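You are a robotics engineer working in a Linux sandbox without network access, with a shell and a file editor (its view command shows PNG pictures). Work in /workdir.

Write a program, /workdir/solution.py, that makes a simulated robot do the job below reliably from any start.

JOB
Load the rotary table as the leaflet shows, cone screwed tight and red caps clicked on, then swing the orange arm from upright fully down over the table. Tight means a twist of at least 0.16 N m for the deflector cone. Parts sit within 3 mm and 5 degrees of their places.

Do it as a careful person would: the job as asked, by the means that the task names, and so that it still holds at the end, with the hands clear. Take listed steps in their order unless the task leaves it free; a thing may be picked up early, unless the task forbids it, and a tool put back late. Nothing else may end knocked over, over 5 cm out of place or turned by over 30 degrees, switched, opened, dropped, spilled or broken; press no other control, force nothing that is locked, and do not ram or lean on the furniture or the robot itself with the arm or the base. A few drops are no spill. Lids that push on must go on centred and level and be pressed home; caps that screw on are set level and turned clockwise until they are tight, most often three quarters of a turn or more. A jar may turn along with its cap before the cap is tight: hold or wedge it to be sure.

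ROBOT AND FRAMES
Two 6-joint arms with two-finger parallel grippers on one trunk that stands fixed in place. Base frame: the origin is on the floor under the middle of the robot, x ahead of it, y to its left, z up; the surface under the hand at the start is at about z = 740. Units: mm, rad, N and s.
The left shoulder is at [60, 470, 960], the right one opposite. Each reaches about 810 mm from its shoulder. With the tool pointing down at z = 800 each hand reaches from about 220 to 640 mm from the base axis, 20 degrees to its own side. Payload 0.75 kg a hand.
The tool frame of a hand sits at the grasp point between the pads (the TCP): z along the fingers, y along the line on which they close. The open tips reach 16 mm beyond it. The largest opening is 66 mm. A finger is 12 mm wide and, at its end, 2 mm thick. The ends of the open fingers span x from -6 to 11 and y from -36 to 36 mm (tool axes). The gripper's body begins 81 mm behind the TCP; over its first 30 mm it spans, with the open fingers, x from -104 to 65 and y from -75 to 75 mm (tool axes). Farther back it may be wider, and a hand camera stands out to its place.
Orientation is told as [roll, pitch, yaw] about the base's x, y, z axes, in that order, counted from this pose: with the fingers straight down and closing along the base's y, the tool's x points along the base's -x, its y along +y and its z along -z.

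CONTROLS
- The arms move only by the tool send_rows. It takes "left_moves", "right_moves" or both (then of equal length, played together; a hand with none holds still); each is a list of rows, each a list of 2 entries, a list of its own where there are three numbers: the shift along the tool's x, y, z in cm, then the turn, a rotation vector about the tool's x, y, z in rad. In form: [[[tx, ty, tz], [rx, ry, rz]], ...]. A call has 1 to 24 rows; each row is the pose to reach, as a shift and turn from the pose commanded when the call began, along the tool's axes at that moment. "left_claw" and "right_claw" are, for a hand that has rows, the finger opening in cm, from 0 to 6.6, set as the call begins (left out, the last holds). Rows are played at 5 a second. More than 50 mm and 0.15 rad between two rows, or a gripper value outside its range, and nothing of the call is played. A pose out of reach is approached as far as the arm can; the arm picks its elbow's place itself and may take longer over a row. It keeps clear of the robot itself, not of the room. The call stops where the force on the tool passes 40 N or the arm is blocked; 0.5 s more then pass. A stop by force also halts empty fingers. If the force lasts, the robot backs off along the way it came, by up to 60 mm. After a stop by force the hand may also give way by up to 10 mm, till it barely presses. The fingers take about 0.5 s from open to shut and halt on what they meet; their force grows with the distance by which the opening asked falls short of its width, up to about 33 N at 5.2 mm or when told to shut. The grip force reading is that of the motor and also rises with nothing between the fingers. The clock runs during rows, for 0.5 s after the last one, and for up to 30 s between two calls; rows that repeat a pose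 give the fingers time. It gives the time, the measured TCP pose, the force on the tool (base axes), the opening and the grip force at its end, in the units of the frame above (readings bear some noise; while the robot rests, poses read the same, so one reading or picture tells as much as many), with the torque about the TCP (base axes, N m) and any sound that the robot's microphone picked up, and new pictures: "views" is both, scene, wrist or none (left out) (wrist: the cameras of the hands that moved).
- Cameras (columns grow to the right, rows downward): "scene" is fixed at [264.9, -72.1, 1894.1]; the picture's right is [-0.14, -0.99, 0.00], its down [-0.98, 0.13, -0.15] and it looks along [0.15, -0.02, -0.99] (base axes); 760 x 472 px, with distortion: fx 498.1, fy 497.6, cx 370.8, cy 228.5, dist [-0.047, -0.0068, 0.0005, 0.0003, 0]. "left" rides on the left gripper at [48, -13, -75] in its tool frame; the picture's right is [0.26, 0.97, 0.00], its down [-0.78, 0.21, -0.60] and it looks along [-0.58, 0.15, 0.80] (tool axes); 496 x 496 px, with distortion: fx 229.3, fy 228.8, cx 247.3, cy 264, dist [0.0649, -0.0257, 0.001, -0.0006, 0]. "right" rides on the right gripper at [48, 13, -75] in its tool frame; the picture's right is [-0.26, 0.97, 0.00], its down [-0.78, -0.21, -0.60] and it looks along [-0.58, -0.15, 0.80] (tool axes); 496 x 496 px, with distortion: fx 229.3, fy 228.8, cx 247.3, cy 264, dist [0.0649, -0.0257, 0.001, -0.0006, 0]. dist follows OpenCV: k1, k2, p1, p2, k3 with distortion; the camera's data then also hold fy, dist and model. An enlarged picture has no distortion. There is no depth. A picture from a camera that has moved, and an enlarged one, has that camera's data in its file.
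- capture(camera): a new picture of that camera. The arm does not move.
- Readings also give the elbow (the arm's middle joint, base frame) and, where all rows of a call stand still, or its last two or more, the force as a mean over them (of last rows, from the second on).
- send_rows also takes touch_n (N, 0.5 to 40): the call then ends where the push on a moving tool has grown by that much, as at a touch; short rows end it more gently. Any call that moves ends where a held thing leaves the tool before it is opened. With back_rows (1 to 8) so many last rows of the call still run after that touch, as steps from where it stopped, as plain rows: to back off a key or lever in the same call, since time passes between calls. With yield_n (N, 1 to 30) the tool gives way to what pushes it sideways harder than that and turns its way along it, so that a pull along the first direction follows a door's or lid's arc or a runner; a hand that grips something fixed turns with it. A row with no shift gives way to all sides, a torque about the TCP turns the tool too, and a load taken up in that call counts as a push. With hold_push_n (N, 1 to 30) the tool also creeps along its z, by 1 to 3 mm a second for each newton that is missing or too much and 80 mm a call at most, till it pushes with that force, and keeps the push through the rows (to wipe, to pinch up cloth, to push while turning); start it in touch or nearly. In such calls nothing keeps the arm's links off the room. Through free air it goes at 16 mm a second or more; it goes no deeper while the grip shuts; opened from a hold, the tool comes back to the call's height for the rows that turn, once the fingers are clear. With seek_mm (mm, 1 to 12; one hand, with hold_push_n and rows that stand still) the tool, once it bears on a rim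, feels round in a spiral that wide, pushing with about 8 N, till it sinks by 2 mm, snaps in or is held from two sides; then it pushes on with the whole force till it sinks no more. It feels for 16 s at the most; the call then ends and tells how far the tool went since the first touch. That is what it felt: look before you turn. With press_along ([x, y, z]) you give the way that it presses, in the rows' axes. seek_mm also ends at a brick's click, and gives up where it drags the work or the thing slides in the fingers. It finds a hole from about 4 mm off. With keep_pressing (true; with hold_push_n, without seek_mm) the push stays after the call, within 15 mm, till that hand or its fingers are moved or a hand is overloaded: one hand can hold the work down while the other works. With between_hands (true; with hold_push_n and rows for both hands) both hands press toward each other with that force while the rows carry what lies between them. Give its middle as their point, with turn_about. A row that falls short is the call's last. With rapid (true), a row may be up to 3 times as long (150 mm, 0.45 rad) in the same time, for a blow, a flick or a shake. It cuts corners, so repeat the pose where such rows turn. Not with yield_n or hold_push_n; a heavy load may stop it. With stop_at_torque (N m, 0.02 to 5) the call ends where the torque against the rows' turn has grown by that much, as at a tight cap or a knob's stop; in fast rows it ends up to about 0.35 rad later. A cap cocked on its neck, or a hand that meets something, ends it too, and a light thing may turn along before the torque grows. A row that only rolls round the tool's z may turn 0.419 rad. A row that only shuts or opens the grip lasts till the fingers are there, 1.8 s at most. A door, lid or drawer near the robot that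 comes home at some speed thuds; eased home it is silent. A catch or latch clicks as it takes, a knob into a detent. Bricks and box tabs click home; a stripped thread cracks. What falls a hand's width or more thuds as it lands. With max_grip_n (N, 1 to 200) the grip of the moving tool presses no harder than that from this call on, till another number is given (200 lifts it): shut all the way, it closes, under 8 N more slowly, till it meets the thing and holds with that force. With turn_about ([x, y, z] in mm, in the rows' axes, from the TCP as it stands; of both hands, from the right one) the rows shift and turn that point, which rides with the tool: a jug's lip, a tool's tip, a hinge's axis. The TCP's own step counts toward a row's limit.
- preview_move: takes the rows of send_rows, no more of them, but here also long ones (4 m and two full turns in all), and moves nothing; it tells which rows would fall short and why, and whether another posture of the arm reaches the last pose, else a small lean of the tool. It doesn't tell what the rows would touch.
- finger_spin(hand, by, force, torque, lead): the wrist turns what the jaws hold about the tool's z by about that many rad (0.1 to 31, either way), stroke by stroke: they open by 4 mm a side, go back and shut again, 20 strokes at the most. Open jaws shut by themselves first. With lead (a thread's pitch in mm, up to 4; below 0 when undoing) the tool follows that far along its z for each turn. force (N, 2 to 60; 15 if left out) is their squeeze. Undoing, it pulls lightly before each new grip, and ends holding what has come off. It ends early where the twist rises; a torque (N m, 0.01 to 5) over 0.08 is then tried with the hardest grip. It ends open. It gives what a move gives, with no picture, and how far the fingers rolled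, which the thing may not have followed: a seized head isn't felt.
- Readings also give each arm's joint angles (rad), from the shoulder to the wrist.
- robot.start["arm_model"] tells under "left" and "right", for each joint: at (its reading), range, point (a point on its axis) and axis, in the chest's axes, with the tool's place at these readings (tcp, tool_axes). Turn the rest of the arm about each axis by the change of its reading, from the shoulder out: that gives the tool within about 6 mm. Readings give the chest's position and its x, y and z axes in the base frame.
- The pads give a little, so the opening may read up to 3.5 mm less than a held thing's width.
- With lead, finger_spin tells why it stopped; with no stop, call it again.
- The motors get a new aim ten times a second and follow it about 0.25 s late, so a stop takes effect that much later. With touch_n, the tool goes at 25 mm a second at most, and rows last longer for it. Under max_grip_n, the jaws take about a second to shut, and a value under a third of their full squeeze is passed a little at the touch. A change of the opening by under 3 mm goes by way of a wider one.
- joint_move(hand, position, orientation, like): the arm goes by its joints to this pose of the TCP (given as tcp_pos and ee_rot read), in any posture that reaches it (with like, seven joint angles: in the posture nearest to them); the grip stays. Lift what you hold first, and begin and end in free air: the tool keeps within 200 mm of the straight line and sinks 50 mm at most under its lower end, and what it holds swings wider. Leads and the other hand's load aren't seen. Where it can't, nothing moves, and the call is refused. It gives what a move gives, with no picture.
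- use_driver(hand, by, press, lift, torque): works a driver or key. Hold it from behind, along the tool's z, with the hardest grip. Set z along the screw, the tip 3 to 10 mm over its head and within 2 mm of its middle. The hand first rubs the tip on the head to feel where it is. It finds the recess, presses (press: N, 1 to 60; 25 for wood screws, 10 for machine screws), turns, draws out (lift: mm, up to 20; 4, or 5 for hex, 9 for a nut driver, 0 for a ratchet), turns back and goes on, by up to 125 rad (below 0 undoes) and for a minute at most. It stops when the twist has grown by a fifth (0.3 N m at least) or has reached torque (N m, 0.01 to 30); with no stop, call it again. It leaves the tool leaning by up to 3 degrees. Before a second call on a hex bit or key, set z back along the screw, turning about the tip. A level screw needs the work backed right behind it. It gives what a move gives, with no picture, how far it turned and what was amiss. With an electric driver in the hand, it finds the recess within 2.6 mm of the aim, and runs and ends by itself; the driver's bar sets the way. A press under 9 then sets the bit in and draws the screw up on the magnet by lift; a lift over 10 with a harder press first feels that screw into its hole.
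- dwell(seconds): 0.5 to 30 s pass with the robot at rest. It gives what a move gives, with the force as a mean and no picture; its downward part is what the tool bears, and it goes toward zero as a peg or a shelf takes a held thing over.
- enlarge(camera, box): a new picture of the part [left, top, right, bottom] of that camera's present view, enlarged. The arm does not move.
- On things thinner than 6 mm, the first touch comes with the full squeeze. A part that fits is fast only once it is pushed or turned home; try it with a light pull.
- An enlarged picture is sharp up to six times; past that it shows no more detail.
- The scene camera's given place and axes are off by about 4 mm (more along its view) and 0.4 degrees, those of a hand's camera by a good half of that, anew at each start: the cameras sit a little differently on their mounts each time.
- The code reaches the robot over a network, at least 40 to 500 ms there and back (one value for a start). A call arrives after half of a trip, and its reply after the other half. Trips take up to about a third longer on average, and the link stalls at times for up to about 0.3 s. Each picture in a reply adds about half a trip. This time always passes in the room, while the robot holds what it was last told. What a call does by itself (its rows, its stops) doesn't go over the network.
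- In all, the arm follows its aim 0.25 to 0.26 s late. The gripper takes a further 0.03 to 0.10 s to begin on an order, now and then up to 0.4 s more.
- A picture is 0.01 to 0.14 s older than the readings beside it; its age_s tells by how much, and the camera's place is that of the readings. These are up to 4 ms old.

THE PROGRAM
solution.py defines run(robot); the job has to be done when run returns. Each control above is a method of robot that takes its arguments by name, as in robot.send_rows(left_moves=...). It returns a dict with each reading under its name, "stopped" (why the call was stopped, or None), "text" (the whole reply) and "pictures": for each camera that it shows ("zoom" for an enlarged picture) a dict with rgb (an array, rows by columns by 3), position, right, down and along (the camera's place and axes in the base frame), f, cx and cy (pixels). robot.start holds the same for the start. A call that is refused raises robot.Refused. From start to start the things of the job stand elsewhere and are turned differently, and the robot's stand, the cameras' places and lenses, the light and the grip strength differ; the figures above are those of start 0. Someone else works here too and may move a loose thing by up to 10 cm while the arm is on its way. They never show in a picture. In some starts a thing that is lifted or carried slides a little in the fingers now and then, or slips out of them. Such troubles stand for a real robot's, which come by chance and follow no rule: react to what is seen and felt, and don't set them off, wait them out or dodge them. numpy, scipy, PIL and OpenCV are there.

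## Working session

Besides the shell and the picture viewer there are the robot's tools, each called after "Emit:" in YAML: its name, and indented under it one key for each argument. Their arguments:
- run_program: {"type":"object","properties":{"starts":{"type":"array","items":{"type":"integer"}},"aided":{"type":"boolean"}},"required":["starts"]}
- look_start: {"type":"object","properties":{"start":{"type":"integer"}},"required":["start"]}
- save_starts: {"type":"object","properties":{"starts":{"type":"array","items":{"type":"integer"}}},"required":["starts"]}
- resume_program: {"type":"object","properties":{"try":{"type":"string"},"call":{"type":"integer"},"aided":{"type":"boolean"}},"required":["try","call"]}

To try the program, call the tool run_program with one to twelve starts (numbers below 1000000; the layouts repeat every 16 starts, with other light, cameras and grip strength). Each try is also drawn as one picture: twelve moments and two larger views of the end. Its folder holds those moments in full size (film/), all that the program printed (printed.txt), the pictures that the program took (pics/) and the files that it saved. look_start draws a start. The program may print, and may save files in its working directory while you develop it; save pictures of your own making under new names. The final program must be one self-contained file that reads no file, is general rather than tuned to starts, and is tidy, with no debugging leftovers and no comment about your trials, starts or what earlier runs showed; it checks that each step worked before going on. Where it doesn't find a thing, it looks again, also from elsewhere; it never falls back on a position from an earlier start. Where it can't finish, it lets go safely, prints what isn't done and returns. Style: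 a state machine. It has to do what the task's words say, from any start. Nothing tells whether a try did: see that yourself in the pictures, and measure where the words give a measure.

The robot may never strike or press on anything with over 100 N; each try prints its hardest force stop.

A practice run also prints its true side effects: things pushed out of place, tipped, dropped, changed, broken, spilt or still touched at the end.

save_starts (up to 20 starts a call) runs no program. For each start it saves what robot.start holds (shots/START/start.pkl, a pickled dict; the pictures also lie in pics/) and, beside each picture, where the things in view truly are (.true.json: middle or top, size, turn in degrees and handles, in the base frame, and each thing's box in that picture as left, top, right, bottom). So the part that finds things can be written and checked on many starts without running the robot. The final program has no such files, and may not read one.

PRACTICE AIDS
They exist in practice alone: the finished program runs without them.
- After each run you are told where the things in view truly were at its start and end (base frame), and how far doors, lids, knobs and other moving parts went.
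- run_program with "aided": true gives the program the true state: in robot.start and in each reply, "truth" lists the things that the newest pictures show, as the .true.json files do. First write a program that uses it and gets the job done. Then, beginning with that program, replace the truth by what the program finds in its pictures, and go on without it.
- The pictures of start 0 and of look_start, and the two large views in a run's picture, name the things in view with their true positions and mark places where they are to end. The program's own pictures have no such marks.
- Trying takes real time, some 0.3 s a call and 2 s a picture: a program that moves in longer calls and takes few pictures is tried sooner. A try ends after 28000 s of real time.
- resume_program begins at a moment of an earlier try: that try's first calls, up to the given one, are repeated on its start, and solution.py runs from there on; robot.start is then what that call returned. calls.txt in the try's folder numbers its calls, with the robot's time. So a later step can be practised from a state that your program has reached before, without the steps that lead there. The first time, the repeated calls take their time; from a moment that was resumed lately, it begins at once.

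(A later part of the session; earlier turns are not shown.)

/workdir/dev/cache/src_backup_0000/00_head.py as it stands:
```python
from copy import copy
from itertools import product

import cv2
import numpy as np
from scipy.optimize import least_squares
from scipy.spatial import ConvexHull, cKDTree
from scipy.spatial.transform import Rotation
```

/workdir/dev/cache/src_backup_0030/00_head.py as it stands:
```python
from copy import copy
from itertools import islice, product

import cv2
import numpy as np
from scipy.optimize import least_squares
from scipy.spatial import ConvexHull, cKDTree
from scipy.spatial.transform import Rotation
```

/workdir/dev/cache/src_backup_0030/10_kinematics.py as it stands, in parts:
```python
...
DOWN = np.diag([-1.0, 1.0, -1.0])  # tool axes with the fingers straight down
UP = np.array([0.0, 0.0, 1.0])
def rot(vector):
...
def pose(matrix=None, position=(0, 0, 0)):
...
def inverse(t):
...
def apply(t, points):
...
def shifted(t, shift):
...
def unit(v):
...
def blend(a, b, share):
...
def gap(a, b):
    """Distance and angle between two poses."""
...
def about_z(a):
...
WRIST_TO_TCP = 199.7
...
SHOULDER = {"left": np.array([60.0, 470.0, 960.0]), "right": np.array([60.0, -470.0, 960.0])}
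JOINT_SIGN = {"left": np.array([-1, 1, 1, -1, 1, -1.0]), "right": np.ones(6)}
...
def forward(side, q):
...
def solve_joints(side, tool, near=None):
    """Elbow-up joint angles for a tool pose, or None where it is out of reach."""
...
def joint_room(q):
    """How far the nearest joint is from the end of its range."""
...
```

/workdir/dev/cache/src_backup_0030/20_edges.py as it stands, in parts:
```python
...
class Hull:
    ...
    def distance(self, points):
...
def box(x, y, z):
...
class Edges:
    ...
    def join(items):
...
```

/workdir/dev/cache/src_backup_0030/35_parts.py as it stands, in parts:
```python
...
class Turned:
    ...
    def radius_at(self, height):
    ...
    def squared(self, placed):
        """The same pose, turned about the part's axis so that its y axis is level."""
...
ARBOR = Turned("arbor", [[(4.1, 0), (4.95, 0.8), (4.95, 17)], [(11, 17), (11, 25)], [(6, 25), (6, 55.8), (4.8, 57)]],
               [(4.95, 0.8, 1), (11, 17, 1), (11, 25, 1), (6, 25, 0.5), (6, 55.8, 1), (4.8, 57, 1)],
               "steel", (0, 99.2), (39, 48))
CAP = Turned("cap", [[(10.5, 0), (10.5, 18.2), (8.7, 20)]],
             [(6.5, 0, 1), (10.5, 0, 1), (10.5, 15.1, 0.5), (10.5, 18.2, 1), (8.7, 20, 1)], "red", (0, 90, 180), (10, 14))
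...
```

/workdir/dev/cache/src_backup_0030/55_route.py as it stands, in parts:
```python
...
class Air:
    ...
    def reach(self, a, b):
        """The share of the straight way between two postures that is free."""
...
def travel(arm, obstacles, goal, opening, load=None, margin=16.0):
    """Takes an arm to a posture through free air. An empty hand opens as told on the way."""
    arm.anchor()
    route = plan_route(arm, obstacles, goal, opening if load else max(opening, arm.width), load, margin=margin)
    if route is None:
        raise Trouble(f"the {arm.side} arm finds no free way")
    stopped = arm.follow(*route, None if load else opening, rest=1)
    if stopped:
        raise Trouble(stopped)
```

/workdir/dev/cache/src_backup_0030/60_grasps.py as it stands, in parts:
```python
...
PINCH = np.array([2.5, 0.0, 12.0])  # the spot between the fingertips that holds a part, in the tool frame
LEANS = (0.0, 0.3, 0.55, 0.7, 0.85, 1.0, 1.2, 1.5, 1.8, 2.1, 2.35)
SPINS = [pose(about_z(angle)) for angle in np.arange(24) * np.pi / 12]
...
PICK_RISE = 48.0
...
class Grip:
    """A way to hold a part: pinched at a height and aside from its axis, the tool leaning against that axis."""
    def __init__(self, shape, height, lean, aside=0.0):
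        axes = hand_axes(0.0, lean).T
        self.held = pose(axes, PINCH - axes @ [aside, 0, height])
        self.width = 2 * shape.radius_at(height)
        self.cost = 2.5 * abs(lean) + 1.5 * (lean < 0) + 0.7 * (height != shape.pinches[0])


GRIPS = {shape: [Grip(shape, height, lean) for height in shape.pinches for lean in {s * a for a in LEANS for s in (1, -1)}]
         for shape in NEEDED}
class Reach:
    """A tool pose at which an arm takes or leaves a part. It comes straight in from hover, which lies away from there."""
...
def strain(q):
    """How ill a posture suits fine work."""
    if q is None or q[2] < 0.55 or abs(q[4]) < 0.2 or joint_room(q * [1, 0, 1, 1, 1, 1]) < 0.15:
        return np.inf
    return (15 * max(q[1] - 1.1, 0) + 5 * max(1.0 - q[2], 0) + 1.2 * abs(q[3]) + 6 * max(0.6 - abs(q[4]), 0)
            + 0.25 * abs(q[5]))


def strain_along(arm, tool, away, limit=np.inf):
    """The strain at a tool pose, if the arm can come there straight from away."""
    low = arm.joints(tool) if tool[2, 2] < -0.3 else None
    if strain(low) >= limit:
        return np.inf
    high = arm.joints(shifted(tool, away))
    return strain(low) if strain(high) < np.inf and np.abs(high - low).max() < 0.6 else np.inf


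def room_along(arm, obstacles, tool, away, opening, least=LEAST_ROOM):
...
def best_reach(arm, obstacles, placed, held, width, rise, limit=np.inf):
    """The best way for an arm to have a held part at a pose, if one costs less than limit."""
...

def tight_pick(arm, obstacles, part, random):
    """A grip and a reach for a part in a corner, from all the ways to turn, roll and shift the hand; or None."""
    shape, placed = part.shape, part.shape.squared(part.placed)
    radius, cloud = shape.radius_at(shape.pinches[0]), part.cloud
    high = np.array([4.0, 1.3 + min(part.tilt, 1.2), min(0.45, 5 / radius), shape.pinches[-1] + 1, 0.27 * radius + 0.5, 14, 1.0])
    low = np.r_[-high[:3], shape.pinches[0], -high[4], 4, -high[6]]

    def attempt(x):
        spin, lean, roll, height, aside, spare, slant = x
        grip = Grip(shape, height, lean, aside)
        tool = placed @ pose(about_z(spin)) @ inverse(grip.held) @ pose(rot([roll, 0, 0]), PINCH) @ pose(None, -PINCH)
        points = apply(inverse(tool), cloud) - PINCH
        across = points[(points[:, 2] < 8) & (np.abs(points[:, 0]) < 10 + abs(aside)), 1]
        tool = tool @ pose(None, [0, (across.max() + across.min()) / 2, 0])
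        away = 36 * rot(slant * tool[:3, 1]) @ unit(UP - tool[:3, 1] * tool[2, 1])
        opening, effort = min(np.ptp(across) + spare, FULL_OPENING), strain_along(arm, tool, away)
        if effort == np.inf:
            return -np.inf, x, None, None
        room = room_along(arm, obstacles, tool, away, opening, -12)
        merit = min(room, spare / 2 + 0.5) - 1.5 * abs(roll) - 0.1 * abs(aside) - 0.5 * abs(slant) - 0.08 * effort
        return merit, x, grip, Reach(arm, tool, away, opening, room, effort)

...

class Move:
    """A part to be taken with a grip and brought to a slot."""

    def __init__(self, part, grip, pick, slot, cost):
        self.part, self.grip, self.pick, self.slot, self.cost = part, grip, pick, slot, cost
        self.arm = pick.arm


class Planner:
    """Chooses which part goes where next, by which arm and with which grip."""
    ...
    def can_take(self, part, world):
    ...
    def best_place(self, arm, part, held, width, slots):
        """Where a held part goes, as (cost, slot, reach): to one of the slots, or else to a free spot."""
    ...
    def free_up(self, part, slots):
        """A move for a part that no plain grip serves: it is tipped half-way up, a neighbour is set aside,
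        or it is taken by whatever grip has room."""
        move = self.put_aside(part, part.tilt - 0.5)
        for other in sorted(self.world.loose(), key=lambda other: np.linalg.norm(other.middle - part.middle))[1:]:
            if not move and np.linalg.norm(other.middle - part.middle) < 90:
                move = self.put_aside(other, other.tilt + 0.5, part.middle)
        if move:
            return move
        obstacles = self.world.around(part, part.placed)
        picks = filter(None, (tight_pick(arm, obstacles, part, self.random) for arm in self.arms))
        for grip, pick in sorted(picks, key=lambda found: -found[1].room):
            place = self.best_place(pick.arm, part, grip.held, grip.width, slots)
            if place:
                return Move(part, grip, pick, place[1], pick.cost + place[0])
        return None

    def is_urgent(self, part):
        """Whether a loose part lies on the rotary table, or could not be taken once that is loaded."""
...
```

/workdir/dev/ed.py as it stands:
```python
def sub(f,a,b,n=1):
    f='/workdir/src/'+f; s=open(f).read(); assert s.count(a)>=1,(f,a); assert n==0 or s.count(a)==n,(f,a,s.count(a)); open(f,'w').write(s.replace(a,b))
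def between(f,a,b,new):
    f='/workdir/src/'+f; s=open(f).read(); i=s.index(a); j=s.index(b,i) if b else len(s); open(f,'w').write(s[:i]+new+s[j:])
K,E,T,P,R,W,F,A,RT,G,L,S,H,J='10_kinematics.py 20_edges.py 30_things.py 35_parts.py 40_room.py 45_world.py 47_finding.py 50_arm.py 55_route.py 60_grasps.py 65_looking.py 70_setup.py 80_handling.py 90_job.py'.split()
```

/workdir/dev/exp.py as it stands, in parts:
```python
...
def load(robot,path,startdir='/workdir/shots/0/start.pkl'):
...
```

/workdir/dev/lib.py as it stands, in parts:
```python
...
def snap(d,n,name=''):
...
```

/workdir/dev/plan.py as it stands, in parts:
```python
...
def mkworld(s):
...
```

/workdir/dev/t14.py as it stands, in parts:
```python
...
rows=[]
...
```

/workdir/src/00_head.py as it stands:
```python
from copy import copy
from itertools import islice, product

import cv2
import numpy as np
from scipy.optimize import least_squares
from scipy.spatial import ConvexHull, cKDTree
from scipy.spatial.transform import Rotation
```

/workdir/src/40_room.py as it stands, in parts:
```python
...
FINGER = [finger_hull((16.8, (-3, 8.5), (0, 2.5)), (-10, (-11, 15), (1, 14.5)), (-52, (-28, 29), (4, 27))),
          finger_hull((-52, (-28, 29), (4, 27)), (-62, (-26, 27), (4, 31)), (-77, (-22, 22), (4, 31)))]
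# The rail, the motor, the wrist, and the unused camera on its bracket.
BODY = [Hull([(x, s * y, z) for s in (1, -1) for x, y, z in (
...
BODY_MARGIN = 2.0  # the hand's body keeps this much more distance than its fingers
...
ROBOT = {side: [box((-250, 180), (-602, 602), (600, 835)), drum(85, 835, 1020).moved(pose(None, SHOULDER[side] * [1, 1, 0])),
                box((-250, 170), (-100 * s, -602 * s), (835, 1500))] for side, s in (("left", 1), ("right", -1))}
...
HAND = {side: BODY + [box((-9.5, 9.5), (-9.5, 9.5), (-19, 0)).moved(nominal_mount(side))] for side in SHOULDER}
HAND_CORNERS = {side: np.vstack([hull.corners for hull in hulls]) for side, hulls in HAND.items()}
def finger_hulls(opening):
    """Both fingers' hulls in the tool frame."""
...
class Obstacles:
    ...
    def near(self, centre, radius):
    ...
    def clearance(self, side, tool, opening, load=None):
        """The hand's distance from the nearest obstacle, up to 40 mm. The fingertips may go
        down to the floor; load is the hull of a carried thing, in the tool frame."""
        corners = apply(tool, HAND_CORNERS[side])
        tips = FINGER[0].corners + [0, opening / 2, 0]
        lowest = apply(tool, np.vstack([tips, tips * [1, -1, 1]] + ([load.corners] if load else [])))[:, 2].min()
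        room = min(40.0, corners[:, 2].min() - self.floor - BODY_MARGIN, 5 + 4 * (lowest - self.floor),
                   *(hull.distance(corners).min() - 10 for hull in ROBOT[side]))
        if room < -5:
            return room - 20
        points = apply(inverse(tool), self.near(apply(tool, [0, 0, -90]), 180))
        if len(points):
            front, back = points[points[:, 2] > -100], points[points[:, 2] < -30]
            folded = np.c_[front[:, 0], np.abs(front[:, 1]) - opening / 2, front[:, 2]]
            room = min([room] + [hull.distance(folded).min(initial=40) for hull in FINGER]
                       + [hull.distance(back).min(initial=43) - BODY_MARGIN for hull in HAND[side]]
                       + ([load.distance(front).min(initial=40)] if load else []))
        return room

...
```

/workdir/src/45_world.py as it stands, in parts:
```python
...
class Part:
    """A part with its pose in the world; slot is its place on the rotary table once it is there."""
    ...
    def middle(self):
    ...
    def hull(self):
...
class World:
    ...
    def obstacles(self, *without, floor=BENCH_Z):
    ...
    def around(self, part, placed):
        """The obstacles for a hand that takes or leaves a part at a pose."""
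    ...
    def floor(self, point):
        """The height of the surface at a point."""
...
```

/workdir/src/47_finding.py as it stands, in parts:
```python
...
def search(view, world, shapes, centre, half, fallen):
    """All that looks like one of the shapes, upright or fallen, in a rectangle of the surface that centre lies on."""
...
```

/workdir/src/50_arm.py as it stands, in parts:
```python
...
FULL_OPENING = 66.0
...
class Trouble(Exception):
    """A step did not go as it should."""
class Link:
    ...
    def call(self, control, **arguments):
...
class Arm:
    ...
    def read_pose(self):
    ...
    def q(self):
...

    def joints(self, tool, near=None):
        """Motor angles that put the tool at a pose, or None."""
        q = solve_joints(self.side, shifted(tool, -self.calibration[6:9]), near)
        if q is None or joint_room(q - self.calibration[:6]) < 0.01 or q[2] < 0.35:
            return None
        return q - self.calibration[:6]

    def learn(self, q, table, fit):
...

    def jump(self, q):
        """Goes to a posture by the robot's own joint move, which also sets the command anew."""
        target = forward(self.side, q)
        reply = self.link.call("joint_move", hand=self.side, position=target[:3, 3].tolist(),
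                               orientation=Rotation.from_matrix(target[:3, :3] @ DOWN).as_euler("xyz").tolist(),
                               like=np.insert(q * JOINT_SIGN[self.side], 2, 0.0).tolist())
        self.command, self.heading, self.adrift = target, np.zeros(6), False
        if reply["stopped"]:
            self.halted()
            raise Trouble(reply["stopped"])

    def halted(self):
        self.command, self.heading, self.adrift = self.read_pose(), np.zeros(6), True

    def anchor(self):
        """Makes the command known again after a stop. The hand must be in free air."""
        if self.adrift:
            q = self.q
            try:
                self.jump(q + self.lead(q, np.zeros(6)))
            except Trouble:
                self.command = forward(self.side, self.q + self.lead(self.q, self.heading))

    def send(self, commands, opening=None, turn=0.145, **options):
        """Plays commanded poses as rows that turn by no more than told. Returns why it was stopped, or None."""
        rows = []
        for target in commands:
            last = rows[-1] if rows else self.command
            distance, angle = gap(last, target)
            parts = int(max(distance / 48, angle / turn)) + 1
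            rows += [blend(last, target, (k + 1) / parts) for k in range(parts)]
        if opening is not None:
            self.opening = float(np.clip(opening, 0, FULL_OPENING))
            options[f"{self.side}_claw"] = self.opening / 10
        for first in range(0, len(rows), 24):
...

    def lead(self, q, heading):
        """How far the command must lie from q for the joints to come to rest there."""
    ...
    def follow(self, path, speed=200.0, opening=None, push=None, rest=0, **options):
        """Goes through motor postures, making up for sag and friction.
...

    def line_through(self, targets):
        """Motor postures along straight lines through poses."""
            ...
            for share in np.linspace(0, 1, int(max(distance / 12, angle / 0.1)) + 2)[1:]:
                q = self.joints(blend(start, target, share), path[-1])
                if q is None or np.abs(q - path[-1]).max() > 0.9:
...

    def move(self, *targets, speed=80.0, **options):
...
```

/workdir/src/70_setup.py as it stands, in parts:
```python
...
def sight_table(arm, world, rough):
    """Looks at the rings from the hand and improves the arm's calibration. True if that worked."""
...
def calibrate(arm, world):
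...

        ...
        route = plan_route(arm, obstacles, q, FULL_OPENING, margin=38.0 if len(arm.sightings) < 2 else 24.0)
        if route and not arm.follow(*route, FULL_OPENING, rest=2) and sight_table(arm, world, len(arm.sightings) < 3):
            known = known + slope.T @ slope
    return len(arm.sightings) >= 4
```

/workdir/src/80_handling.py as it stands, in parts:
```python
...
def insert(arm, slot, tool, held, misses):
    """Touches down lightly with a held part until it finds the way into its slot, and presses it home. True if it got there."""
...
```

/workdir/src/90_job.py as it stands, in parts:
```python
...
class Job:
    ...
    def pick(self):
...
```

```bash
cd /workdir/dev; export OMP_NUM_THREADS=1; cat > t26.py <<'E'
from lib import *
import pickle,re,collections
O=pickle.load(open('/workdir/runs/022_start2/body.pkl','rb')); rows=[]; C=collections.Counter()
B=box((-250, 180), (-602, 602), (600, 835))
for side,Q,t in O:
    m=re.search(r"\(row (\d+): ([^;]*);",t); C[m.group(2) if m else 'ok']+=1
    if m and 'body' in m.group(2) and int(m.group(1))>2:
        k=int(m.group(1))-2; q=Q[k-1]; T=forward(side,q); c=apply(T,HAND_CORNERS[side]); tips=apply(T,np.vstack([h.corners for h in finger_hulls(66)]))
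        rows.append((min(h.distance(c).min() for h in ROBOT[side]),min(h.distance(tips).min() for h in ROBOT[side]),*T[:3,3],T[2,2],T[0,2],T[0,0],q[2],side=='left'))
print(C); A=np.array(rows); A=A[np.argsort(-np.minimum(A[:,0],A[:,1]))]
print(len(A)); print(A[:22].round(1)); print(np.percentile(np.minimum(A[:,0],A[:,1]),[0,10,50,90,100]))
E
python3 t26.py
```

```text
Counter({"the arm would meet the robot's body": 217, 'ok': 48, 'joint 6 at its end (1 is at the shoulder)': 15})
212
[[  16.7   28.7  252.  -503.   836.6   -0.9    0.3   -0.9    2.9    0. ]
 [  29.9   16.   204.  -543.6  854.1   -0.9   -0.4    0.1    2.5    0. ]
 [  28.8   15.7  244.  -588.3  810.2   -1.     0.1   -0.6    2.7    0. ]
 [  15.3   22.4  252.  -429.2  843.9   -0.9    0.3    0.2    2.8    0. ]
 [  26.5   14.5  244.    31.5  814.6   -0.9    0.2   -0.5    1.5    0. ]
 [  31.6   13.5  236.  -293.7  799.8   -1.     0.1   -0.8    2.5    0. ]
 [  14.6   13.   228.  -463.3  795.8   -1.    -0.    -1.     2.8    0. ]
 [  30.5   12.9  236.     5.2  816.7   -1.     0.2    0.8    1.7    1. ]
 [  18.4   12.8  204.  -411.5  858.9   -1.    -0.2    0.2    2.6    0. ]
 [  12.8   28.8  252.  -448.7  833.2   -0.9    0.4   -0.8    2.9    0. ]
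 [  11.9   16.   244.  -383.6  842.4   -1.     0.3   -0.6    2.8    0. ]
 [  28.9   11.7  260.  -467.1  804.3   -1.     0.1    0.1    2.7    0. ]
 [  32.6   11.7  248.1 -561.6  808.    -1.     0.2   -0.3    2.7    0. ]
 [  17.1   11.3  220.  -644.2  815.5   -0.9    0.5   -0.6    2.6    0. ]
 [  32.2   10.7  228.   -55.8  788.1   -1.    -0.1    0.8    1.6    0. ]
 [  12.2   10.6  236.  -362.3  850.9   -0.9    0.2   -0.7    2.8    0. ]
 [  24.2    9.9  244.   170.6  839.    -0.8    0.5   -0.1    2.4    1. ]
 [  27.5    9.7  236.  -119.1  797.6   -0.9   -0.1    0.5    1.6    0. ]
 [  21.3    9.4  236.   -27.1  804.3   -1.     0.1   -0.7    1.8    0. ]
 [  15.8    8.7  228.   -69.6  822.    -0.8   -0.     0.7    1.6    1. ]
 [  19.7    8.5  228.    -6.9  791.4   -1.     0.1    0.9    1.7    0. ]
 [  28.3    8.4  220.     5.4  798.3   -1.     0.    -0.9    1.5    0. ]]
[-67.58  -8.2    1.32   8.36  16.65]
```

```bash
cd /workdir/dev; export OMP_NUM_THREADS=1; cat > t27.py <<'E'
from lib import *
d='/workdir/runs/021_start1'; R=rec.load(d)
for n in (62,81):
    j=snap(d,n,'pick'); T=j.reach.tool; p=j.move.part; H=inverse(T)@p.placed
    print('opening',j.reach.opening,'away',j.reach.away,'q',j.arm.joints(T),'axis in tool',H[:3,2],'pinch in part',apply(inverse(H),PINCH),'tool axes',T[:3,:3].T.round(2).tolist())
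    for s in (1,-1): print('  tip corners in part',apply(inverse(H),np.array([[-2,26*s,16.8],[8,26*s,16.8]])).round(1).tolist())
for n in range(82,88):
    r=R[n][3]; print(n,R[n][1],r['right_gripper_width'],r['right_grip_force'],r['right_tcp_pos'],r['right_force'],r.get('heard'))
E
python3 t27.py; ls ../runs/021_start1/film
```

```text
opening 63.410385017062616 away [  0.48 -12.84  33.63] q [0.13 1.21 0.54 0.25 1.29 1.12] axis in tool [ 0.19  0.17 -0.97] pinch in part [ 2.48 -5.18 12.77] tool axes [[-0.51, 0.84, 0.19], [0.86, 0.48, 0.17], [0.06, 0.25, -0.97]]
  tip corners in part [[27.4, 4.7, 11.8], [22.3, 13.1, 13.7]]
  tip corners in part [[-17.3, -20.3, 2.8], [-22.4, -11.9, 4.6]]
opening 57.04989783097962 away [ 2.28 -6.55 35.33] q [-0.04  1.21  0.76  0.89  1.22  1.47] axis in tool [ 0.73 -0.1  -0.68] pinch in part [-1.41 -6.41 12.39] tool axes [[0.23, 0.65, 0.73], [0.97, -0.23, -0.11], [0.1, 0.73, -0.68]]
  tip corners in part [[23.2, -11.8, 3.2], [25.5, -5.4, 10.5]]
  tip corners in part [[-27.1, 0.2, 8.5], [-24.8, 6.6, 15.8]]
82 send_rows 56.8 0.1 [661.2, -352.0, 776.4] [-6.9, 0.5, 1.2] None
83 send_rows 56.8 0.0 [659.9, -350.0, 758.3] [-8.1, 0.7, 2.5] None
84 send_rows 50.4 21.7 [660.7, -350.2, 758.5] [-9.3, -0.3, 1.8] None
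85 send_rows 0.0 15.1 [661.3, -354.2, 780.2] [-7.9, 0.0, 1.1] None
86 send_rows 0.0 14.7 [664.2, -354.3, 784.1] [-2.9, 0.3, -1.2] None
87 send_rows 57.2 0.1 [665.7, -354.2, 785.8] [-2.3, 0.4, -0.7] None
00_0s.png
01_34s.png
02_64s.png
03_93s.png
04_121s.png
05_183s.png
06_245s.png
07_310s.png
08_392s.png
09_496s.png
10_619s.png
11_737s.png
```

```bash
cd /workdir/dev; export OMP_NUM_THREADS=1; python3 - <<'E'
from ed import *
# --- arm
sub(A,'''    def joints(self, tool, near=None):
        """Motor angles that put the tool at a pose, or None."""
        q = solve_joints(self.side, shifted(tool, -self.calibration[6:9]), near)
        if q is None or joint_room(q - self.calibration[:6]) < 0.01 or q[2] < 0.35:
            return None
        return q - self.calibration[:6]
''','''    def joints(self, tool, near=None, spare=0.005):
        """Motor angles that put the tool at a pose with so much of their range to spare, or None."""
        q = solve_joints(self.side, shifted(tool, -self.calibration[6:9]), near)
        if q is None or joint_room(q - self.calibration[:6]) < spare or q[2] < 0.35 + 5 * spare:
            return None
        return q - self.calibration[:6]
''')
between(A,'    def jump(self, q):','    def send(','''    def jump(self, q):
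        """Goes to a posture by the robot's own joint move, which also sets the command anew."""
        aim = q + self.lead(q, np.zeros(6))
        target = forward(self.side, aim)
        reply = self.link.call("joint_move", hand=self.side, position=target[:3, 3].tolist(),
                               orientation=Rotation.from_matrix(target[:3, :3] @ DOWN).as_euler("xyz").tolist(),
                               like=np.insert(aim * JOINT_SIGN[self.side], 2, 0.0).tolist())
        self.command, self.heading, self.adrift = target, np.zeros(6), False
        if reply["stopped"]:
            self.halted(True)
            raise Trouble(reply["stopped"])

    def halted(self, stopped):
        """Guesses the command when a move has ended early: a stop sets it to the measured pose."""
        self.command = self.read_pose() if stopped else forward(self.side, self.q + self.lead(self.q, self.heading))
        self.heading, self.adrift = np.zeros(6), True

    def anchor(self):
        """Makes the command known again. The hand must be in free air."""
        if self.adrift:
            try:
                self.jump(self.q)
            except Trouble:
                self.halted(False)

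''')
sub(A,'''            if reply["stopped"]:
                self.halted()
                return reply["stopped"]
            self.command = pose''','''            ended = reply["stopped"] or next((key for key in reply if "out of reach" in key), None)
            if ended:
                self.halted(reply["stopped"])
                return ended
            self.command = pose''')
sub(A,'''Returns why it was stopped, or None."""
        rows = []''','''Returns why it ended early, or None."""
        rows = []''')
sub(A,"q = self.joints(blend(start, target, share), path[-1])","q = self.joints(blend(start, target, share), path[-1], -0.015)")
sub(A,'''    def line_through(self''','''    def fly(self, path, speeds, opening=None):
        """Goes through motor postures in free air; by joint moves where the wrist is straight, as rows cannot be followed there."""
        wrist = np.array([q[4] for q in [self.q, *path]])
        straight = (wrist[:-1] * wrist[1:] < 0) | (np.minimum(np.abs(wrist[:-1]), np.abs(wrist[1:])) < 0.15)
        first = 0
        for k in [*np.flatnonzero(straight), len(path) - 1]:
            last = k == len(path) - 1 and not (straight[k] and first <= k)
            if first < k or last:
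                span = slice(min(first, k), k + last)
                if ended := self.follow(path[span], speeds[span], opening, rest=int(last)):
                    raise Trouble(ended)
            if not last:
                self.jump(path[k])
            first = k + 1

    def line_through(self''')
# simpler fly
between(A,'    def fly(self','    def line_through(self','''    def fly(self, path, speeds, opening=None):
        """Goes through motor postures in free air. Where the wrist is straight it cannot follow rows, and goes by joint moves."""
        wrist = np.array([q[4] for q in [self.q, *path, path[-1]]])
        straight = (wrist[:-1] * wrist[1:] < 0) | (np.minimum(np.abs(wrist[:-1]), np.abs(wrist[1:])) < 0.15)
        for by_joints, legs in groupby(zip(straight, [*path, path[-1]], [*speeds, 60.0]), key=lambda leg: leg[0]):
            _, postures, paces = zip(*legs)
            if by_joints:
                for q in postures:
                    self.jump(q)
            elif ended := self.follow(postures, paces, opening, rest=1):
                raise Trouble(ended)
        if gap(self.tool(), self.tool(path[-1]))[0] > 12:
            self.halted(False)
            raise Trouble(f"the {self.side} arm is not where it was sent")

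''')
sub('00_head.py','import islice, product','import groupby, islice, product')
sub('00_head.py','import least_squares','import differential_evolution, least_squares')
sub(RT,'''    stopped = arm.follow(*route, None if load else opening, rest=1)
    if stopped:
        raise Trouble(stopped)''','''    arm.fly(*route, None if load else opening)''')
sub(S,'''        if route and not arm.follow(*route, FULL_OPENING, rest=2) and sight_table(arm, world, len(arm.sightings) < 3):
            known = known + slope.T @ slope''','''        if route:
            arm.anchor()
            arm.fly(*route, FULL_OPENING)
            arm.follow([q], rest=1)
            if sight_table(arm, world, len(arm.sightings) < 3):
                known = known + slope.T @ slope''')
sub(S,'''            arm.follow([q], rest=1)
''','')
# --- room
between(R,'        corners = apply(tool, HAND_CORNERS[side])','        if room < -5','''        corners = apply(tool, HAND_CORNERS[side])
        fingers = FINGER_CORNERS + [0, opening / 2, 0]
        fingers = apply(tool, np.vstack([fingers, fingers * [1, -1, 1]] + ([load.corners] if load else [])))
        room = min(40.0, corners[:, 2].min() - self.floor - BODY_MARGIN, 5 + 4 * (fingers[:, 2].min() - self.floor),
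                   *(hull.distance(np.vstack([corners, fingers])).min() - 12 for hull in ROBOT[side]))
''')
sub(R,'''# The rail, the motor''','''FINGER_CORNERS = FINGER[0].corners
# The rail, the motor''')
sub(R,'FINGER_CORNERS = FINGER[0].corners\n','')
sub(R,'fingers = FINGER_CORNERS + ','fingers = FINGER[0].corners + ')
# --- grasps
sub(G,"q[2] < 0.55 or","q[2] < 0.45 or")
sub(G,"5 * max(1.0 - q[2], 0) + 1.2","5 * max(1.0 - q[2], 0) + 20 * max(0.6 - q[2], 0) + 1.2")
sub(G,"    return (15 * max(q[1] - 1.1, 0) + 5 * max(1.0 - q[2], 0) + 20 * max(0.6 - q[2], 0) + 1.2 * abs(q[3]) + 6 * max(0.6 - abs(q[4]), 0)\n            + 0.25 * abs(q[5]))",
 "    return (15 * max(q[1] - 1.1, 0) + 5 * max(1.0 - q[2], 0) + 20 * max(0.6 - q[2], 0) + 1.2 * abs(q[3])\n            + 6 * max(0.6 - abs(q[4]), 0) + 0.25 * abs(q[5]))")
sub(G,"if strain(high) < np.inf and np.abs(high - low).max() < 0.6 else","if strain(high) < np.inf and high[4] * low[4] > 0 and np.abs(high - low).max() < 0.6 else")
between(G,'def tight_pick(','class Move:','''def bite(shape, held, roll):
    """How deep a part's side lies within the pads of both fingers, when the hand is rolled against it."""
    radius = shape.radius_at(shape.pinches[0])
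    heights = [z for z in np.arange(0, shape.height, 1.5) if abs(shape.radius_at(z) - radius) < 0.3]
    points = apply(held, np.array([(x, 0, z) for x in (-0.08 * radius, 0.08 * radius) for z in heights]))
    depth = FINGERTIP - abs(roll) * radius - points[:, 2]
    return np.minimum(depth, 5 + 0.26 * depth - np.abs(points[:, 0] - PINCH[0])).max()


def overreach(arm, tool):
    """Roughly by how many mm a tool pose lies beyond the postures that suit fine work."""
    wrist = tool[:3, 3] - WRIST_TO_TCP * tool[:3, 2] - SHOULDER[arm.side]
    q = solve_joints(arm.side, tool)
    return max(np.linalg.norm(wrist) - 600, 0) + (60 if q is None else 300 * max(q[1] - 1.18, 0) + 30 * max(0.25 - abs(q[4]), 0))


def search(trial, low, high, random):
    """Of the trials, each (merit, outcome) for numbers between low and high, the outcome with the most merit."""
    starts = sorted(random.uniform(low, high, (2500, len(low))), key=lambda x: -trial(x)[0])[:40]
    best = differential_evolution(lambda x: -trial(x)[0], np.c_[low, high], "currenttobest1bin", maxiter=70, tol=0,
                                  recombination=0.9, init=np.array(starts), polish=False, seed=random)
    return trial(best.x)[1]


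def tight_pick(arm, obstacles, part, random):
    """A grip and a reach for a part in a corner, from all the ways to turn, roll and shift the hand; or None."""
    shape, placed = part.shape, part.shape.squared(part.placed)
    radius, cloud = shape.radius_at(shape.pinches[0]), part.cloud

    def trial(x):
        spin, lean, roll, height, aside, spare, slant = x
        grip = Grip(shape, shape.pinches[0], lean, aside, height)
        tool = placed @ pose(about_z(spin)) @ inverse(grip.held) @ pose(rot([roll, 0, 0]), PINCH) @ pose(None, -PINCH)
        points = apply(inverse(tool), cloud) - PINCH
        across = points[(points[:, 2] < 12) & (np.abs(points[:, 0]) < 12 + abs(aside)), 1]
        if tool[2, 2] > -0.3 or len(across) < 2:
            return -500, None
        tool = tool @ pose(None, [0, (across.max() + across.min()) / 2, 0])
        away = 36 * rot(slant * tool[:3, 1]) @ unit(UP - tool[:3, 1] * tool[2, 1])
        opening, effort = min(max(np.ptp(across), grip.width) + spare, FULL_OPENING), strain_along(arm, tool, away)
        if effort == np.inf:
            return -45 - overreach(arm, tool) / 2, None
        room, depth = room_along(arm, obstacles, tool, away, opening, -8), bite(shape, grip.held, roll)
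        merit = min(room, spare / 2 + 0.5) - 1.5 * abs(roll) - 0.5 * abs(slant) - 0.06 * effort
        merit -= 0.5 * max(4.5 - depth, 0) + 4 * max(2 + radius / 12 - depth, 0)
        return merit, (grip, Reach(arm, tool, away, opening, room, -merit)) if room > -2.5 and depth > 2 else None

    high = np.array([4.0, 1.3 + min(part.tilt, 1.2), min(0.45, 5 / radius), shape.pinches[-1] + 7, 7.0, 14, 1.0])
    return search(trial, np.r_[-high[:3], shape.pinches[0], -high[4], 4, -high[6]], high, random)


''')
sub(G,"grip = Grip(shape, shape.pinches[0], lean, aside, height)","grip = Grip(shape, height, lean, aside)")
sub(G,"self.width = 2 * shape.radius_at(height)","self.width = 2 * shape.radius_at(shape.pinches[0])")
sub(G,"LEANS = (","FINGERTIP = 16.8\nLEANS = (")
sub(G,'''        for grip, pick in sorted(picks, key=lambda found: -found[1].room):
            place = self.best_place(pick.arm, part, grip.held, grip.width, slots)
''','''        for (grip, pick), places in product(sorted(picks, key=lambda found: found[1].cost), ([], slots)):
            place = self.best_place(pick.arm, part, grip.held, grip.width, places)
''')
E
cat > t24.py <<'E'
from plan import *
for s,L in eval(sys.argv[1]).items():
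    w,arms=mkworld(s); P=Planner(w,arms)
    for xy in L:
        p=min(w.parts,key=lambda p:np.linalg.norm(p.middle[:2]-w.table[:2,3]-xy))
        print(s,p.shape.name,p.middle-w.table[:3,3],'urgent',P.is_urgent(p),'can take now',P.can_take(p,w))
        ob=w.around(p,p.placed)
        for a in arms:
          for seed in range(2 if a.side=='right' else 1):
            t=time.time(); r=tight_pick(a,ob,p,np.random.default_rng(seed))
            if r:
                H=inverse(r[1].tool)@p.placed; roll=np.arcsin(H[1,2])
                print('  tight',a.side,'room %.1f merit %.1f'%(r[1].room,-r[1].cost),a.joints(r[1].tool),'bite %.1f roll %.2f'%(bite(p.shape,r[0].held,roll),roll),'pinch',apply(inverse(H),PINCH),'open %.0f'%r[1].opening,r[1].away,'%.0fs'%(time.time()-t))
            else: print('  none',a.side,'%.0fs'%(time.time()-t))
E
(python3 t24.py "{0:[(153,74)],9:[(150,64)],1:[(209,-12)]}" > /tmp/o0 2>&1 & python3 t24.py "{10:[(181,121)],15:[(38,355)],14:[(205,-25)]}" > /tmp/o9 2>&1; wait); cat /tmp/o0 /tmp/o9
```

```text
0 cap [152.94  73.93 -38.19] urgent True can take now False
Traceback (most recent call last):
TypeError: search.<locals>.<lambda>() takes 1 positional argument but 18 were given

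The above exception was the direct cause of the following exception:

Traceback (most recent call last):
  File "/workdir/dev/t24.py", line 10, in <module>
    t=time.time(); r=tight_pick(a,ob,p,np.random.default_rng(seed))
                     ~~~~~~~~~~^^^^^^^^^^^^^^^^^^^^^^^^^^^^^^^^^^^^
  File "/workdir/src/60_grasps.py", line 134, in tight_pick
    return search(trial, np.r_[-high[:3], shape.pinches[0], -high[4], 4, -high[6]], high, random)
  File "/workdir/src/60_grasps.py", line 105, in search
    best = differential_evolution(lambda x: -trial(x)[0], np.c_[low, high], "currenttobest1bin", maxiter=70, tol=0,
RuntimeError: The map-like callable must be of the form f(func, iterable), returning a sequence of numbers the same length as 'iterable'
10 arbor [181.39 120.55 -19.51] urgent True can take now False
Traceback (most recent call last):
TypeError: search.<locals>.<lambda>() takes 1 positional argument but 18 were given

The above exception was the direct cause of the following exception:

Traceback (most recent call last):
  File "/workdir/dev/t24.py", line 10, in <module>
    t=time.time(); r=tight_pick(a,ob,p,np.random.default_rng(seed))
                     ~~~~~~~~~~^^^^^^^^^^^^^^^^^^^^^^^^^^^^^^^^^^^^
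  File "/workdir/src/60_grasps.py", line 134, in tight_pick
    return search(trial, np.r_[-high[:3], shape.pinches[0], -high[4], 4, -high[6]], high, random)
  File "/workdir/src/60_grasps.py", line 105, in search
    best = differential_evolution(lambda x: -trial(x)[0], np.c_[low, high], "currenttobest1bin", maxiter=70, tol=0,
RuntimeError: The map-like callable must be of the form f(func, iterable), returning a sequence of numbers the same length as 'iterable'
```

```bash
cd /workdir/dev; export OMP_NUM_THREADS=1; python3 - <<'E'
from ed import *
sub(G,'np.c_[low, high], "currenttobest1bin", maxiter','np.c_[low, high], strategy="randtobest1bin", maxiter')
E
(python3 t24.py "{0:[(153,74)],9:[(150,64)],1:[(209,-12)]}" > /tmp/o0 2>&1 & python3 t24.py "{10:[(181,121)],15:[(38,355)],14:[(205,-25)]}" > /tmp/o9 2>&1; wait); tail -n 20 /tmp/o0 /tmp/o9 | cut -c1-200
```

```text
==> /tmp/o0 <==
0 cap [152.94  73.93 -38.19] urgent True can take now False
  none right 15s
  none right 16s
  none left 1s
9 cap [150.05  64.3  -38.13] urgent True can take now False
  tight right room -0.2 merit -1.5 [ 0.8   1.22  0.63 -0.66  0.92  1.01] bite 3.0 roll -0.11 pinch [ 1.13  1.02 19.98] open 26 [-2.31  3.79 35.73] 14s
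  tight right room -0.3 merit -1.6 [ 0.8   1.22  0.64 -0.66  0.92  1.01] bite 3.1 roll -0.11 pinch [ 0.95  1.   19.92] open 27 [-0.46  3.91 35.78] 13s
  none left 1s
1 large gear [209.21 -11.77 -39.99] urgent True can take now False
  tight right room 0.9 merit 0.6 [-0.04  1.22  0.76  0.96  1.23 -1.83] bite 4.5 roll 0.00 pinch [-0.51 -3.11 14.08] open 56 [-0.37 -2.53 35.91] 12s
  tight right room 1.0 merit 0.7 [-0.04  1.22  0.75  0.94  1.23 -1.82] bite 4.4 roll -0.00 pinch [-0.54 -3.39 13.94] open 56 [-0.29 -1.87 35.95] 11s
  none left 1s

==> /tmp/o9 <==
10 arbor [181.39 120.55 -19.51] urgent True can take now False
  tight right room 7.5 merit 7.3 [ 0.78  1.13  0.99  1.44 -0.55 -1.16] bite 6.1 roll -0.00 pinch [ 0.59  0.11 54.73] open 26 [ 0.1   0.09 36.  ] 15s
  tight right room 8.2 merit 7.3 [ 0.78  1.13  0.93 -1.4   0.55  1.7 ] bite 4.6 roll 0.00 pinch [-1.26 -0.2  54.37] open 26 [ 0.05  0.03 36.  ] 16s
  none left 1s
15 arbor [ 37.86 355.22 -33.78] urgent False can take now False
  tight right room 5.3 merit 4.1 [ 0.79  1.16  0.67  0.22  0.92 -2.36] bite 2.6 roll -0.00 pinch [-3.12 -1.41 42.88] open 22 [ -0.92 -14.65  32.87] 9s
  tight right room 4.9 merit 4.2 [ 0.78  1.18  0.64  0.25  0.94 -2.38] bite 3.5 roll -0.00 pinch [-2.25 -0.89 40.98] open 22 [ -0.96 -14.96  32.73] 9s
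  tight left room 3.3 merit 3.1 [-0.86  1.16  0.64  0.27  1.2   2.21] bite 4.5 roll 0.00 pinch [-1.4  -0.08 43.26] open 18 [ 0.07 -1.92 35.95] 6s
14 small gear [204.97 -25.24 -40.  ] urgent False can take now True
  tight right room 7.5 merit 6.9 [ 0.13  1.2   0.77  0.91  1.08 -1.42] bite 4.9 roll 0.18 pinch [ 1.78  2.05 13.38] open 48 [ 6.06 -2.03 35.43] 17s
  tight right room 7.1 merit 6.4 [0.14 1.22 0.68 0.79 1.15 1.59] bite 3.8 roll -0.03 pinch [ 0.23  0.13 16.68] open 45 [ 1.22 -0.27 35.98] 17s
  none left 1s
```

```bash
cd /workdir/dev; export OMP_NUM_THREADS=1; python3 - <<'E'
from ed import *
between(G,'def tight_pick(','class Move:','''def tight_pick(arm, obstacles, part, random):
    """A grip and a reach for a part in a corner, from all the ways to turn, roll and shift the hand; or None.

    The hand may stand to one side, so that a finger sweeps the part to the middle as it shuts.
    """
    shape, placed = part.shape, part.shape.squared(part.placed)
    radius, cloud = shape.radius_at(shape.pinches[0]), part.cloud

    def trial(x):
        spin, lean, roll, sweep, slant, aside, height, play = x
        grip = Grip(shape, height, lean, aside)
        tool = placed @ pose(about_z(spin)) @ inverse(grip.held) @ pose(rot([roll, 0, 0]), PINCH) @ pose(None, -PINCH)
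        points = apply(inverse(tool), cloud) - PINCH
        across = points[(points[:, 2] < 12) & (np.abs(points[:, 0]) < 12 + abs(aside)), 1]
        if tool[2, 2] > -0.3 or len(across) < 2:
            return -500, None
        tool, span = tool @ pose(None, [0, (across.max() + across.min()) / 2 + sweep, 0]), max(np.ptp(across), grip.width)
        away = 36 * rot(slant * tool[:3, 1]) @ unit(UP - tool[:3, 1] * tool[2, 1])
        opening, effort = min(span + 2 * (abs(sweep) + play), FULL_OPENING), strain_along(arm, tool, away)
        if effort == np.inf:
            return -45 - overreach(arm, tool) / 2, None
        room = min(room_along(arm, obstacles, tool, away, opening, -8), obstacles.clearance(arm.side, tool, span))
        depth, play = bite(shape, grip.held, roll), (opening - span) / 2 - abs(sweep)
        merit = min(room, 2 * play - 3) - 1.5 * abs(roll) - 0.1 * abs(sweep) - 0.5 * abs(slant) - 0.06 * effort
        merit -= 0.5 * max(4.5 - depth, 0) + 4 * max(2 + radius / 12 - depth, 0)
        return merit, (grip, Reach(arm, tool, away, opening, room, -merit)) if merit > -6 else None

    high = np.array([4.0, 1.3 + min(part.tilt, 1.2), min(0.45, 5 / radius), 1.0 if shape is ARBOR else 30 - radius, 1.0, 7.0])
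    return search(trial, np.r_[-high, shape.pinches[0], 2.0], np.r_[high, shape.pinches[-1] + 7, 7.0], random)


''')
E
sed -i "s/'open %.0f'%r\[1\].opening/'open %.0f sweep %.1f'%(r[1].opening,apply(H,p.shape.middle)[1])/" t24.py
(python3 t24.py "{0:[(153,74)],9:[(150,64)]}" > /tmp/o0 2>&1 & python3 t24.py "{9:[(200,70)],1:[(209,-12)]}" > /tmp/o9 2>&1; wait); tail -n 20 /tmp/o0 /tmp/o9 | cut -c1-200
```

```text
==> /tmp/o0 <==
0 cap [152.94  73.93 -38.19] urgent True can take now False
  tight right room -3.4 merit -4.1 [ 0.67  1.15  0.87 -0.85  0.52  0.94] bite 5.2 roll -0.15 pinch [ 0.18  1.26 16.4 ] open 32 sweep -0.2 [-9.82  2.46 34.55] 24s
  tight right room -3.4 merit -3.6 [ 0.66  1.17  0.77 -0.65  0.6   0.94] bite 6.2 roll -0.00 pinch [ 2.13  0.35 17.28] open 32 sweep -0.0 [ 0.    0.11 36.  ] 24s
  none left 1s
9 cap [150.05  64.3  -38.13] urgent True can take now False
  tight right room -0.5 merit -1.6 [ 0.8   1.22  0.64 -0.66  0.92  1.  ] bite 3.3 roll -0.12 pinch [ 1.16  1.   19.54] open 30 sweep 0.2 [-0.96  4.08 35.76] 18s
  tight right room -3.5 merit -4.3 [ 0.8   1.13  0.9  -0.93  0.66  1.15] bite 5.4 roll -0.16 pinch [ 6.41  2.39 15.07] open 32 sweep -0.2 [-20.02   0.62  29.91] 25s
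  none left 1s

==> /tmp/o9 <==
9 cap [199.8   70.24 -38.11] urgent True can take now False
  none right 10s
  none right 11s
  none left 1s
1 large gear [209.21 -11.77 -39.99] urgent True can take now False
  tight right room 1.0 merit 0.7 [-0.04  1.22  0.75  0.94  1.23 -1.82] bite 4.5 roll -0.00 pinch [-0.54 -3.37 13.93] open 56 sweep -0.0 [-0.26 -1.74 35.96] 20s
  tight right room 0.9 merit 0.6 [-0.04  1.22  0.76  0.97  1.23 -1.83] bite 4.5 roll 0.00 pinch [-0.48 -2.93 14.25] open 56 sweep 0.0 [-0.29 -2.12 35.94] 17s
  none left 1s
```

```bash
cd /workdir/dev; export OMP_NUM_THREADS=1; cat > t28.py <<'E'
from plan import *
s=int(sys.argv[1]); xy=eval(sys.argv[2])
w,arms=mkworld(s); a=arms[0]
p=min(w.parts,key=lambda p:np.linalg.norm(p.middle[:2]-w.table[:2,3]-xy)); ob=w.around(p,p.placed)
def culprits(tool,opening):
    W=ob.near(apply(tool,[0,0,-90]),220); P=apply(inverse(tool),W); out=[]
    for n,h in zip('f+ F+ f- F- rail motor wrist d405 cam'.split(),finger_hulls(opening)+HAND[a.side]):
        d=h.distance(P); k=d.argmin()
        if d[k]<5: out.append('%s %.1f at %s tool %s'%(n,d[k],apply(inverse(w.table),W[k]).round(),P[k].round()))
    return out
rng=np.random.default_rng(0)
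def mk(x):
    spin,lean,roll,sweep,h,aside=x
    g=Grip(p.shape,h,lean,aside); tool=p.shape.squared(p.placed)@pose(about_z(spin))@inverse(g.held)@pose(rot([roll,0,0]),PINCH)@pose(None,-PINCH)@pose(None,[0,sweep,0])
    return g,tool,min(g.width+5+2*abs(sweep)+abs(roll)*10,66)
def f(x):
    g,tool,op=mk(x); q=solve_joints(a.side,tool)
    if q is None: return 1000+overreach(a,tool)
    W=ob.near(apply(tool,[0,0,-90]),180); P=apply(inverse(tool),W); c=0
    for h in finger_hulls(op)+HAND[a.side]: d=h.distance(P); c+=(np.maximum(4-d,0)**2).sum()**.5
    return c+1000*max(q[1]-1.217,0)+5*max(2.8-bite(p.shape,g.held,x[2]),0)+5*max(ob.floor+4-apply(tool,HAND_CORNERS[a.side])[:,2].min(),0)
for lo in np.arange(-np.pi,np.pi,np.pi/3):
    r=differential_evolution(f,[(lo,lo+np.pi/3),(-1.3,1.3),(-.6,.6),(-20,20),(10,22),(-6,6)],popsize=8,maxiter=50,tol=0,polish=False,seed=1)
    g,tool,op=mk(r.x); print('%.1f'%r.fun,r.x,'q',solve_joints(a.side,tool),'room %.1f'%ob.clearance(a.side,tool,op))
    if r.fun<40: print('    ','\n     '.join(culprits(tool,op)))
E
(python3 t28.py 0 "(153,74)" > /tmp/o0 2>&1 & python3 t28.py 1 "(209,-12)" > /tmp/o9 2>&1; wait); tail -n 40 /tmp/o0 /tmp/o9 | cut -c1-160
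```

```text
==> /tmp/o0 <==
61.0 [-2.86 -0.66 -0.1  -0.03 20.64 -0.13] q [ 0.66  1.22  0.63 -0.48  0.76 -2.48] room -7.7
72.5 [ -1.34   0.13  -0.6  -19.93  14.04   1.72] q [ 0.66  1.22  0.66 -0.47  0.8   2.21] room -100.7
21.2 [-0.    0.72 -0.05  0.11 21.85  0.5 ] q [ 0.67  1.22  0.65 -0.59  0.74  0.98] room -2.9
     f- -2.9 at [103.  39.   0.] tool [ 23. -32. -43.]
     F- 3.3 at [121.  22.  54.] tool [-27. -48. -72.]
     rail 3.8 at [121.  12.  54.] tool [-27. -57. -72.]
     cam 1.0 at [51. 81.  0.] tool [ 62.  11. -75.]
18.0 [ 0.05  0.72 -0.01 -0.02 21.5   0.1 ] q [ 0.67  1.22  0.65 -0.59  0.74  0.95] room -2.3
     f- -2.3 at [103.  39.   0.] tool [ 24. -31. -43.]
     F- 4.3 at [94. 57.  0.] tool [ 30. -13. -48.]
     rail 3.1 at [121.  22.  59.] tool [-29. -49. -75.]
     cam 0.7 at [51. 81.  0.] tool [ 61.  13. -75.]
57.0 [ 1.47  0.29  0.59 -0.03 18.2   6.  ] q [ 0.63  1.22  0.62 -0.3   0.71 -0.58] room -6.1
83.8 [ 3.12 -0.58  0.11 -0.1  21.96  5.34] q [ 0.64  1.22  0.6  -0.34  0.81 -2.35] room -11.4

==> /tmp/o9 <==
0.0 [-2.23 -0.74  0.24 17.65 11.96 -3.05] q [-0.01  1.17  0.82  0.87  1.06  1.72] room -32.5
     F- 4.5 at [160. -22.  39.] tool [ 23. -68. -61.]
0.0 [-1.12 -0.31 -0.24  4.86 10.08  3.37] q [0.1  1.21 0.57 0.39 1.25 1.16] room -26.9
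     f- 4.3 at [168. -24. -36.] tool [ 13. -46.   3.]
     F- 4.6 at [160. -22.  19.] tool [ 35. -40. -48.]
0.0 [-0.91 -0.11 -0.2   0.11 11.59  3.4 ] q [0.16 1.2  0.56 0.2  1.27 1.03] room 4.1
     F- 4.1 at [160. -22.  19.] tool [ 34. -34. -48.]
0.0 [  0.87   0.94  -0.29 -17.28  10.34   4.44] q [-0.05  1.2   0.87  1.12  1.06 -1.66] room -39.2
     
0.0 [  1.11   0.88  -0.08 -19.87  10.75  -2.15] q [-0.03  1.16  0.89  1.02  1.03 -1.72] room 4.7
     f+ 5.0 at [160. -22.  29.] tool [-30.  64. -49.]
     F+ 4.7 at [160. -22.  29.] tool [-30.  64. -49.]
0.0 [ 3.13 -0.06  0.24 17.67 10.31  0.65] q [ 0.13  1.18  0.62  0.24  1.25 -3.08] room -43.0
     rail 4.7 at [160. -22.  64.] tool [-39. -32. -92.]
```

```bash
cd /workdir/dev; export OMP_NUM_THREADS=1; cat > t29.py <<'E'
from plan import *
s=int(sys.argv[1]); w,arms=mkworld(s); P=Planner(w,arms)
w.parts=[p for p in w.parts if not(p.middle[0]-w.table[0,3]>120 and 0<p.middle[1]-w.table[1,3]<100)]
ob=w.obstacles(); print('layout',s,'rows x, cols y=40..260 step 10')
for x in range(240,79,-10):
    row=''
    for y in range(260,39,-10):
        pos=apply(w.table,[x,y,-48]); pos[2]=w.floor(pos); p=Part(CAP,pose(None,pos))
        if ob.tree.query(p.cloud)[0].min()<2.5: row+='#'; continue
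        o=w.around(p,p.placed); ok=[any(best_reach(a,o,p.placed,g.held,g.width,PICK_RISE) for g in GRIPS[CAP] if g.cost<5) for a in arms]
        row+='.RLB'[ok[0]+2*ok[1]]
    print('%4d'%x,row,flush=True)
E
(python3 t29.py 0 > /tmp/o0 2>&1 & python3 t29.py 9 > /tmp/o9 2>&1; wait); paste /tmp/o0 /tmp/o9
```

```text
layout 0 rows x, cols y=40..260 step 10	layout 9 rows x, cols y=40..260 step 10
 240 ####.##................	 240 LLLLLL.................
 230 ##.....................	 230 LLLLLLL................
 220 .......................	 220 LLLLLLLLL..............
 210 .......................	 210 LLLLLLLLLLL............
 200 .......................	 200 LLLLLLLLLLLL...........
 190 .......................	 190 LLLLLLLLLLLLL..........
 180 ......................#	 180 LLLLLLLLLLLLLL........#
 170 ######.#.............##	 170 LLLLLLLLLLLLLLL......##
 160 #########............##	 160 ##########LLLLLLL....##
 150 #########............##	 150 ###########LLLL.LL...##
 140 LLLLLL###............##	 140 ###########LLL.LL....##
 130 LLLLLL###............##	 130 LLLLLLLLL##LL........##
 120 LLLLLL###....##########	 120 LLLLLLLLL##LL##########
 110 LLLLLL###.LL.##########	 110 LLLLLLLLL##LL##########
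 100 LLLLLL###.LL.##########	 100 LLLLLLLBL##LL##########
  90 LLLLLL###.LL.###..#####	  90 LLLLLBBBL##LL###L.#####
  80 LLLLLB###.LLL###.######	  80 LLLLLBBBL##LL###L######
```

```bash
cd /workdir/dev; export OMP_NUM_THREADS=1; cat > t30.py <<'E'
from plan import *
s=int(sys.argv[1]); w,arms=mkworld(s); P=Planner(w,arms)
w.parts=[p for p in w.parts if not(p.middle[0]-w.table[0,3]>120 and 0<p.middle[1]-w.table[1,3]<100)]
for x in eval(sys.argv[2]):
    row=''
    for y in (140,120,105,90,75):
        pos=apply(w.table,[x,y,-48]); p=Part(CAP,pose(None,pos)); o=w.around(p,p.placed)
        r=[tight_pick(a,o,p,np.random.default_rng(0)) for a in arms]
        row+=' |'+''.join(' %4.1f'%k[1].room if k else '   - ' for k in r)
    print('%4d'%x,row,flush=True)
E
(python3 t30.py 0 "(160,145,130)" > /tmp/o0 2>&1 & python3 t30.py 9 "(180,160,140)" > /tmp/o9 2>&1; wait); cat /tmp/o0 /tmp/o9
```

```text
 160  |   -    -  | -4.5   -  |   -    -  | -3.8   -  | -3.3   - 
 145  |  0.9   -  | -4.0   -  |  2.1   -  | -0.8   -  | -3.5   - 
 130  |  3.1   -  |  5.2   -  |  5.4   -  |  0.9   -  | -1.0   - 
 180  |   -  15.3 | -1.7 15.0 |   -   5.8 |   -    -  | -5.2   - 
 160  |  4.1 11.9 |  0.4 11.4 | -2.0 11.0 | -4.8 11.0 | -2.2   - 
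 140  |  3.1 11.0 |  6.4 11.1 |  6.9 11.6 |  1.9 11.0 |  0.8  6.1
```

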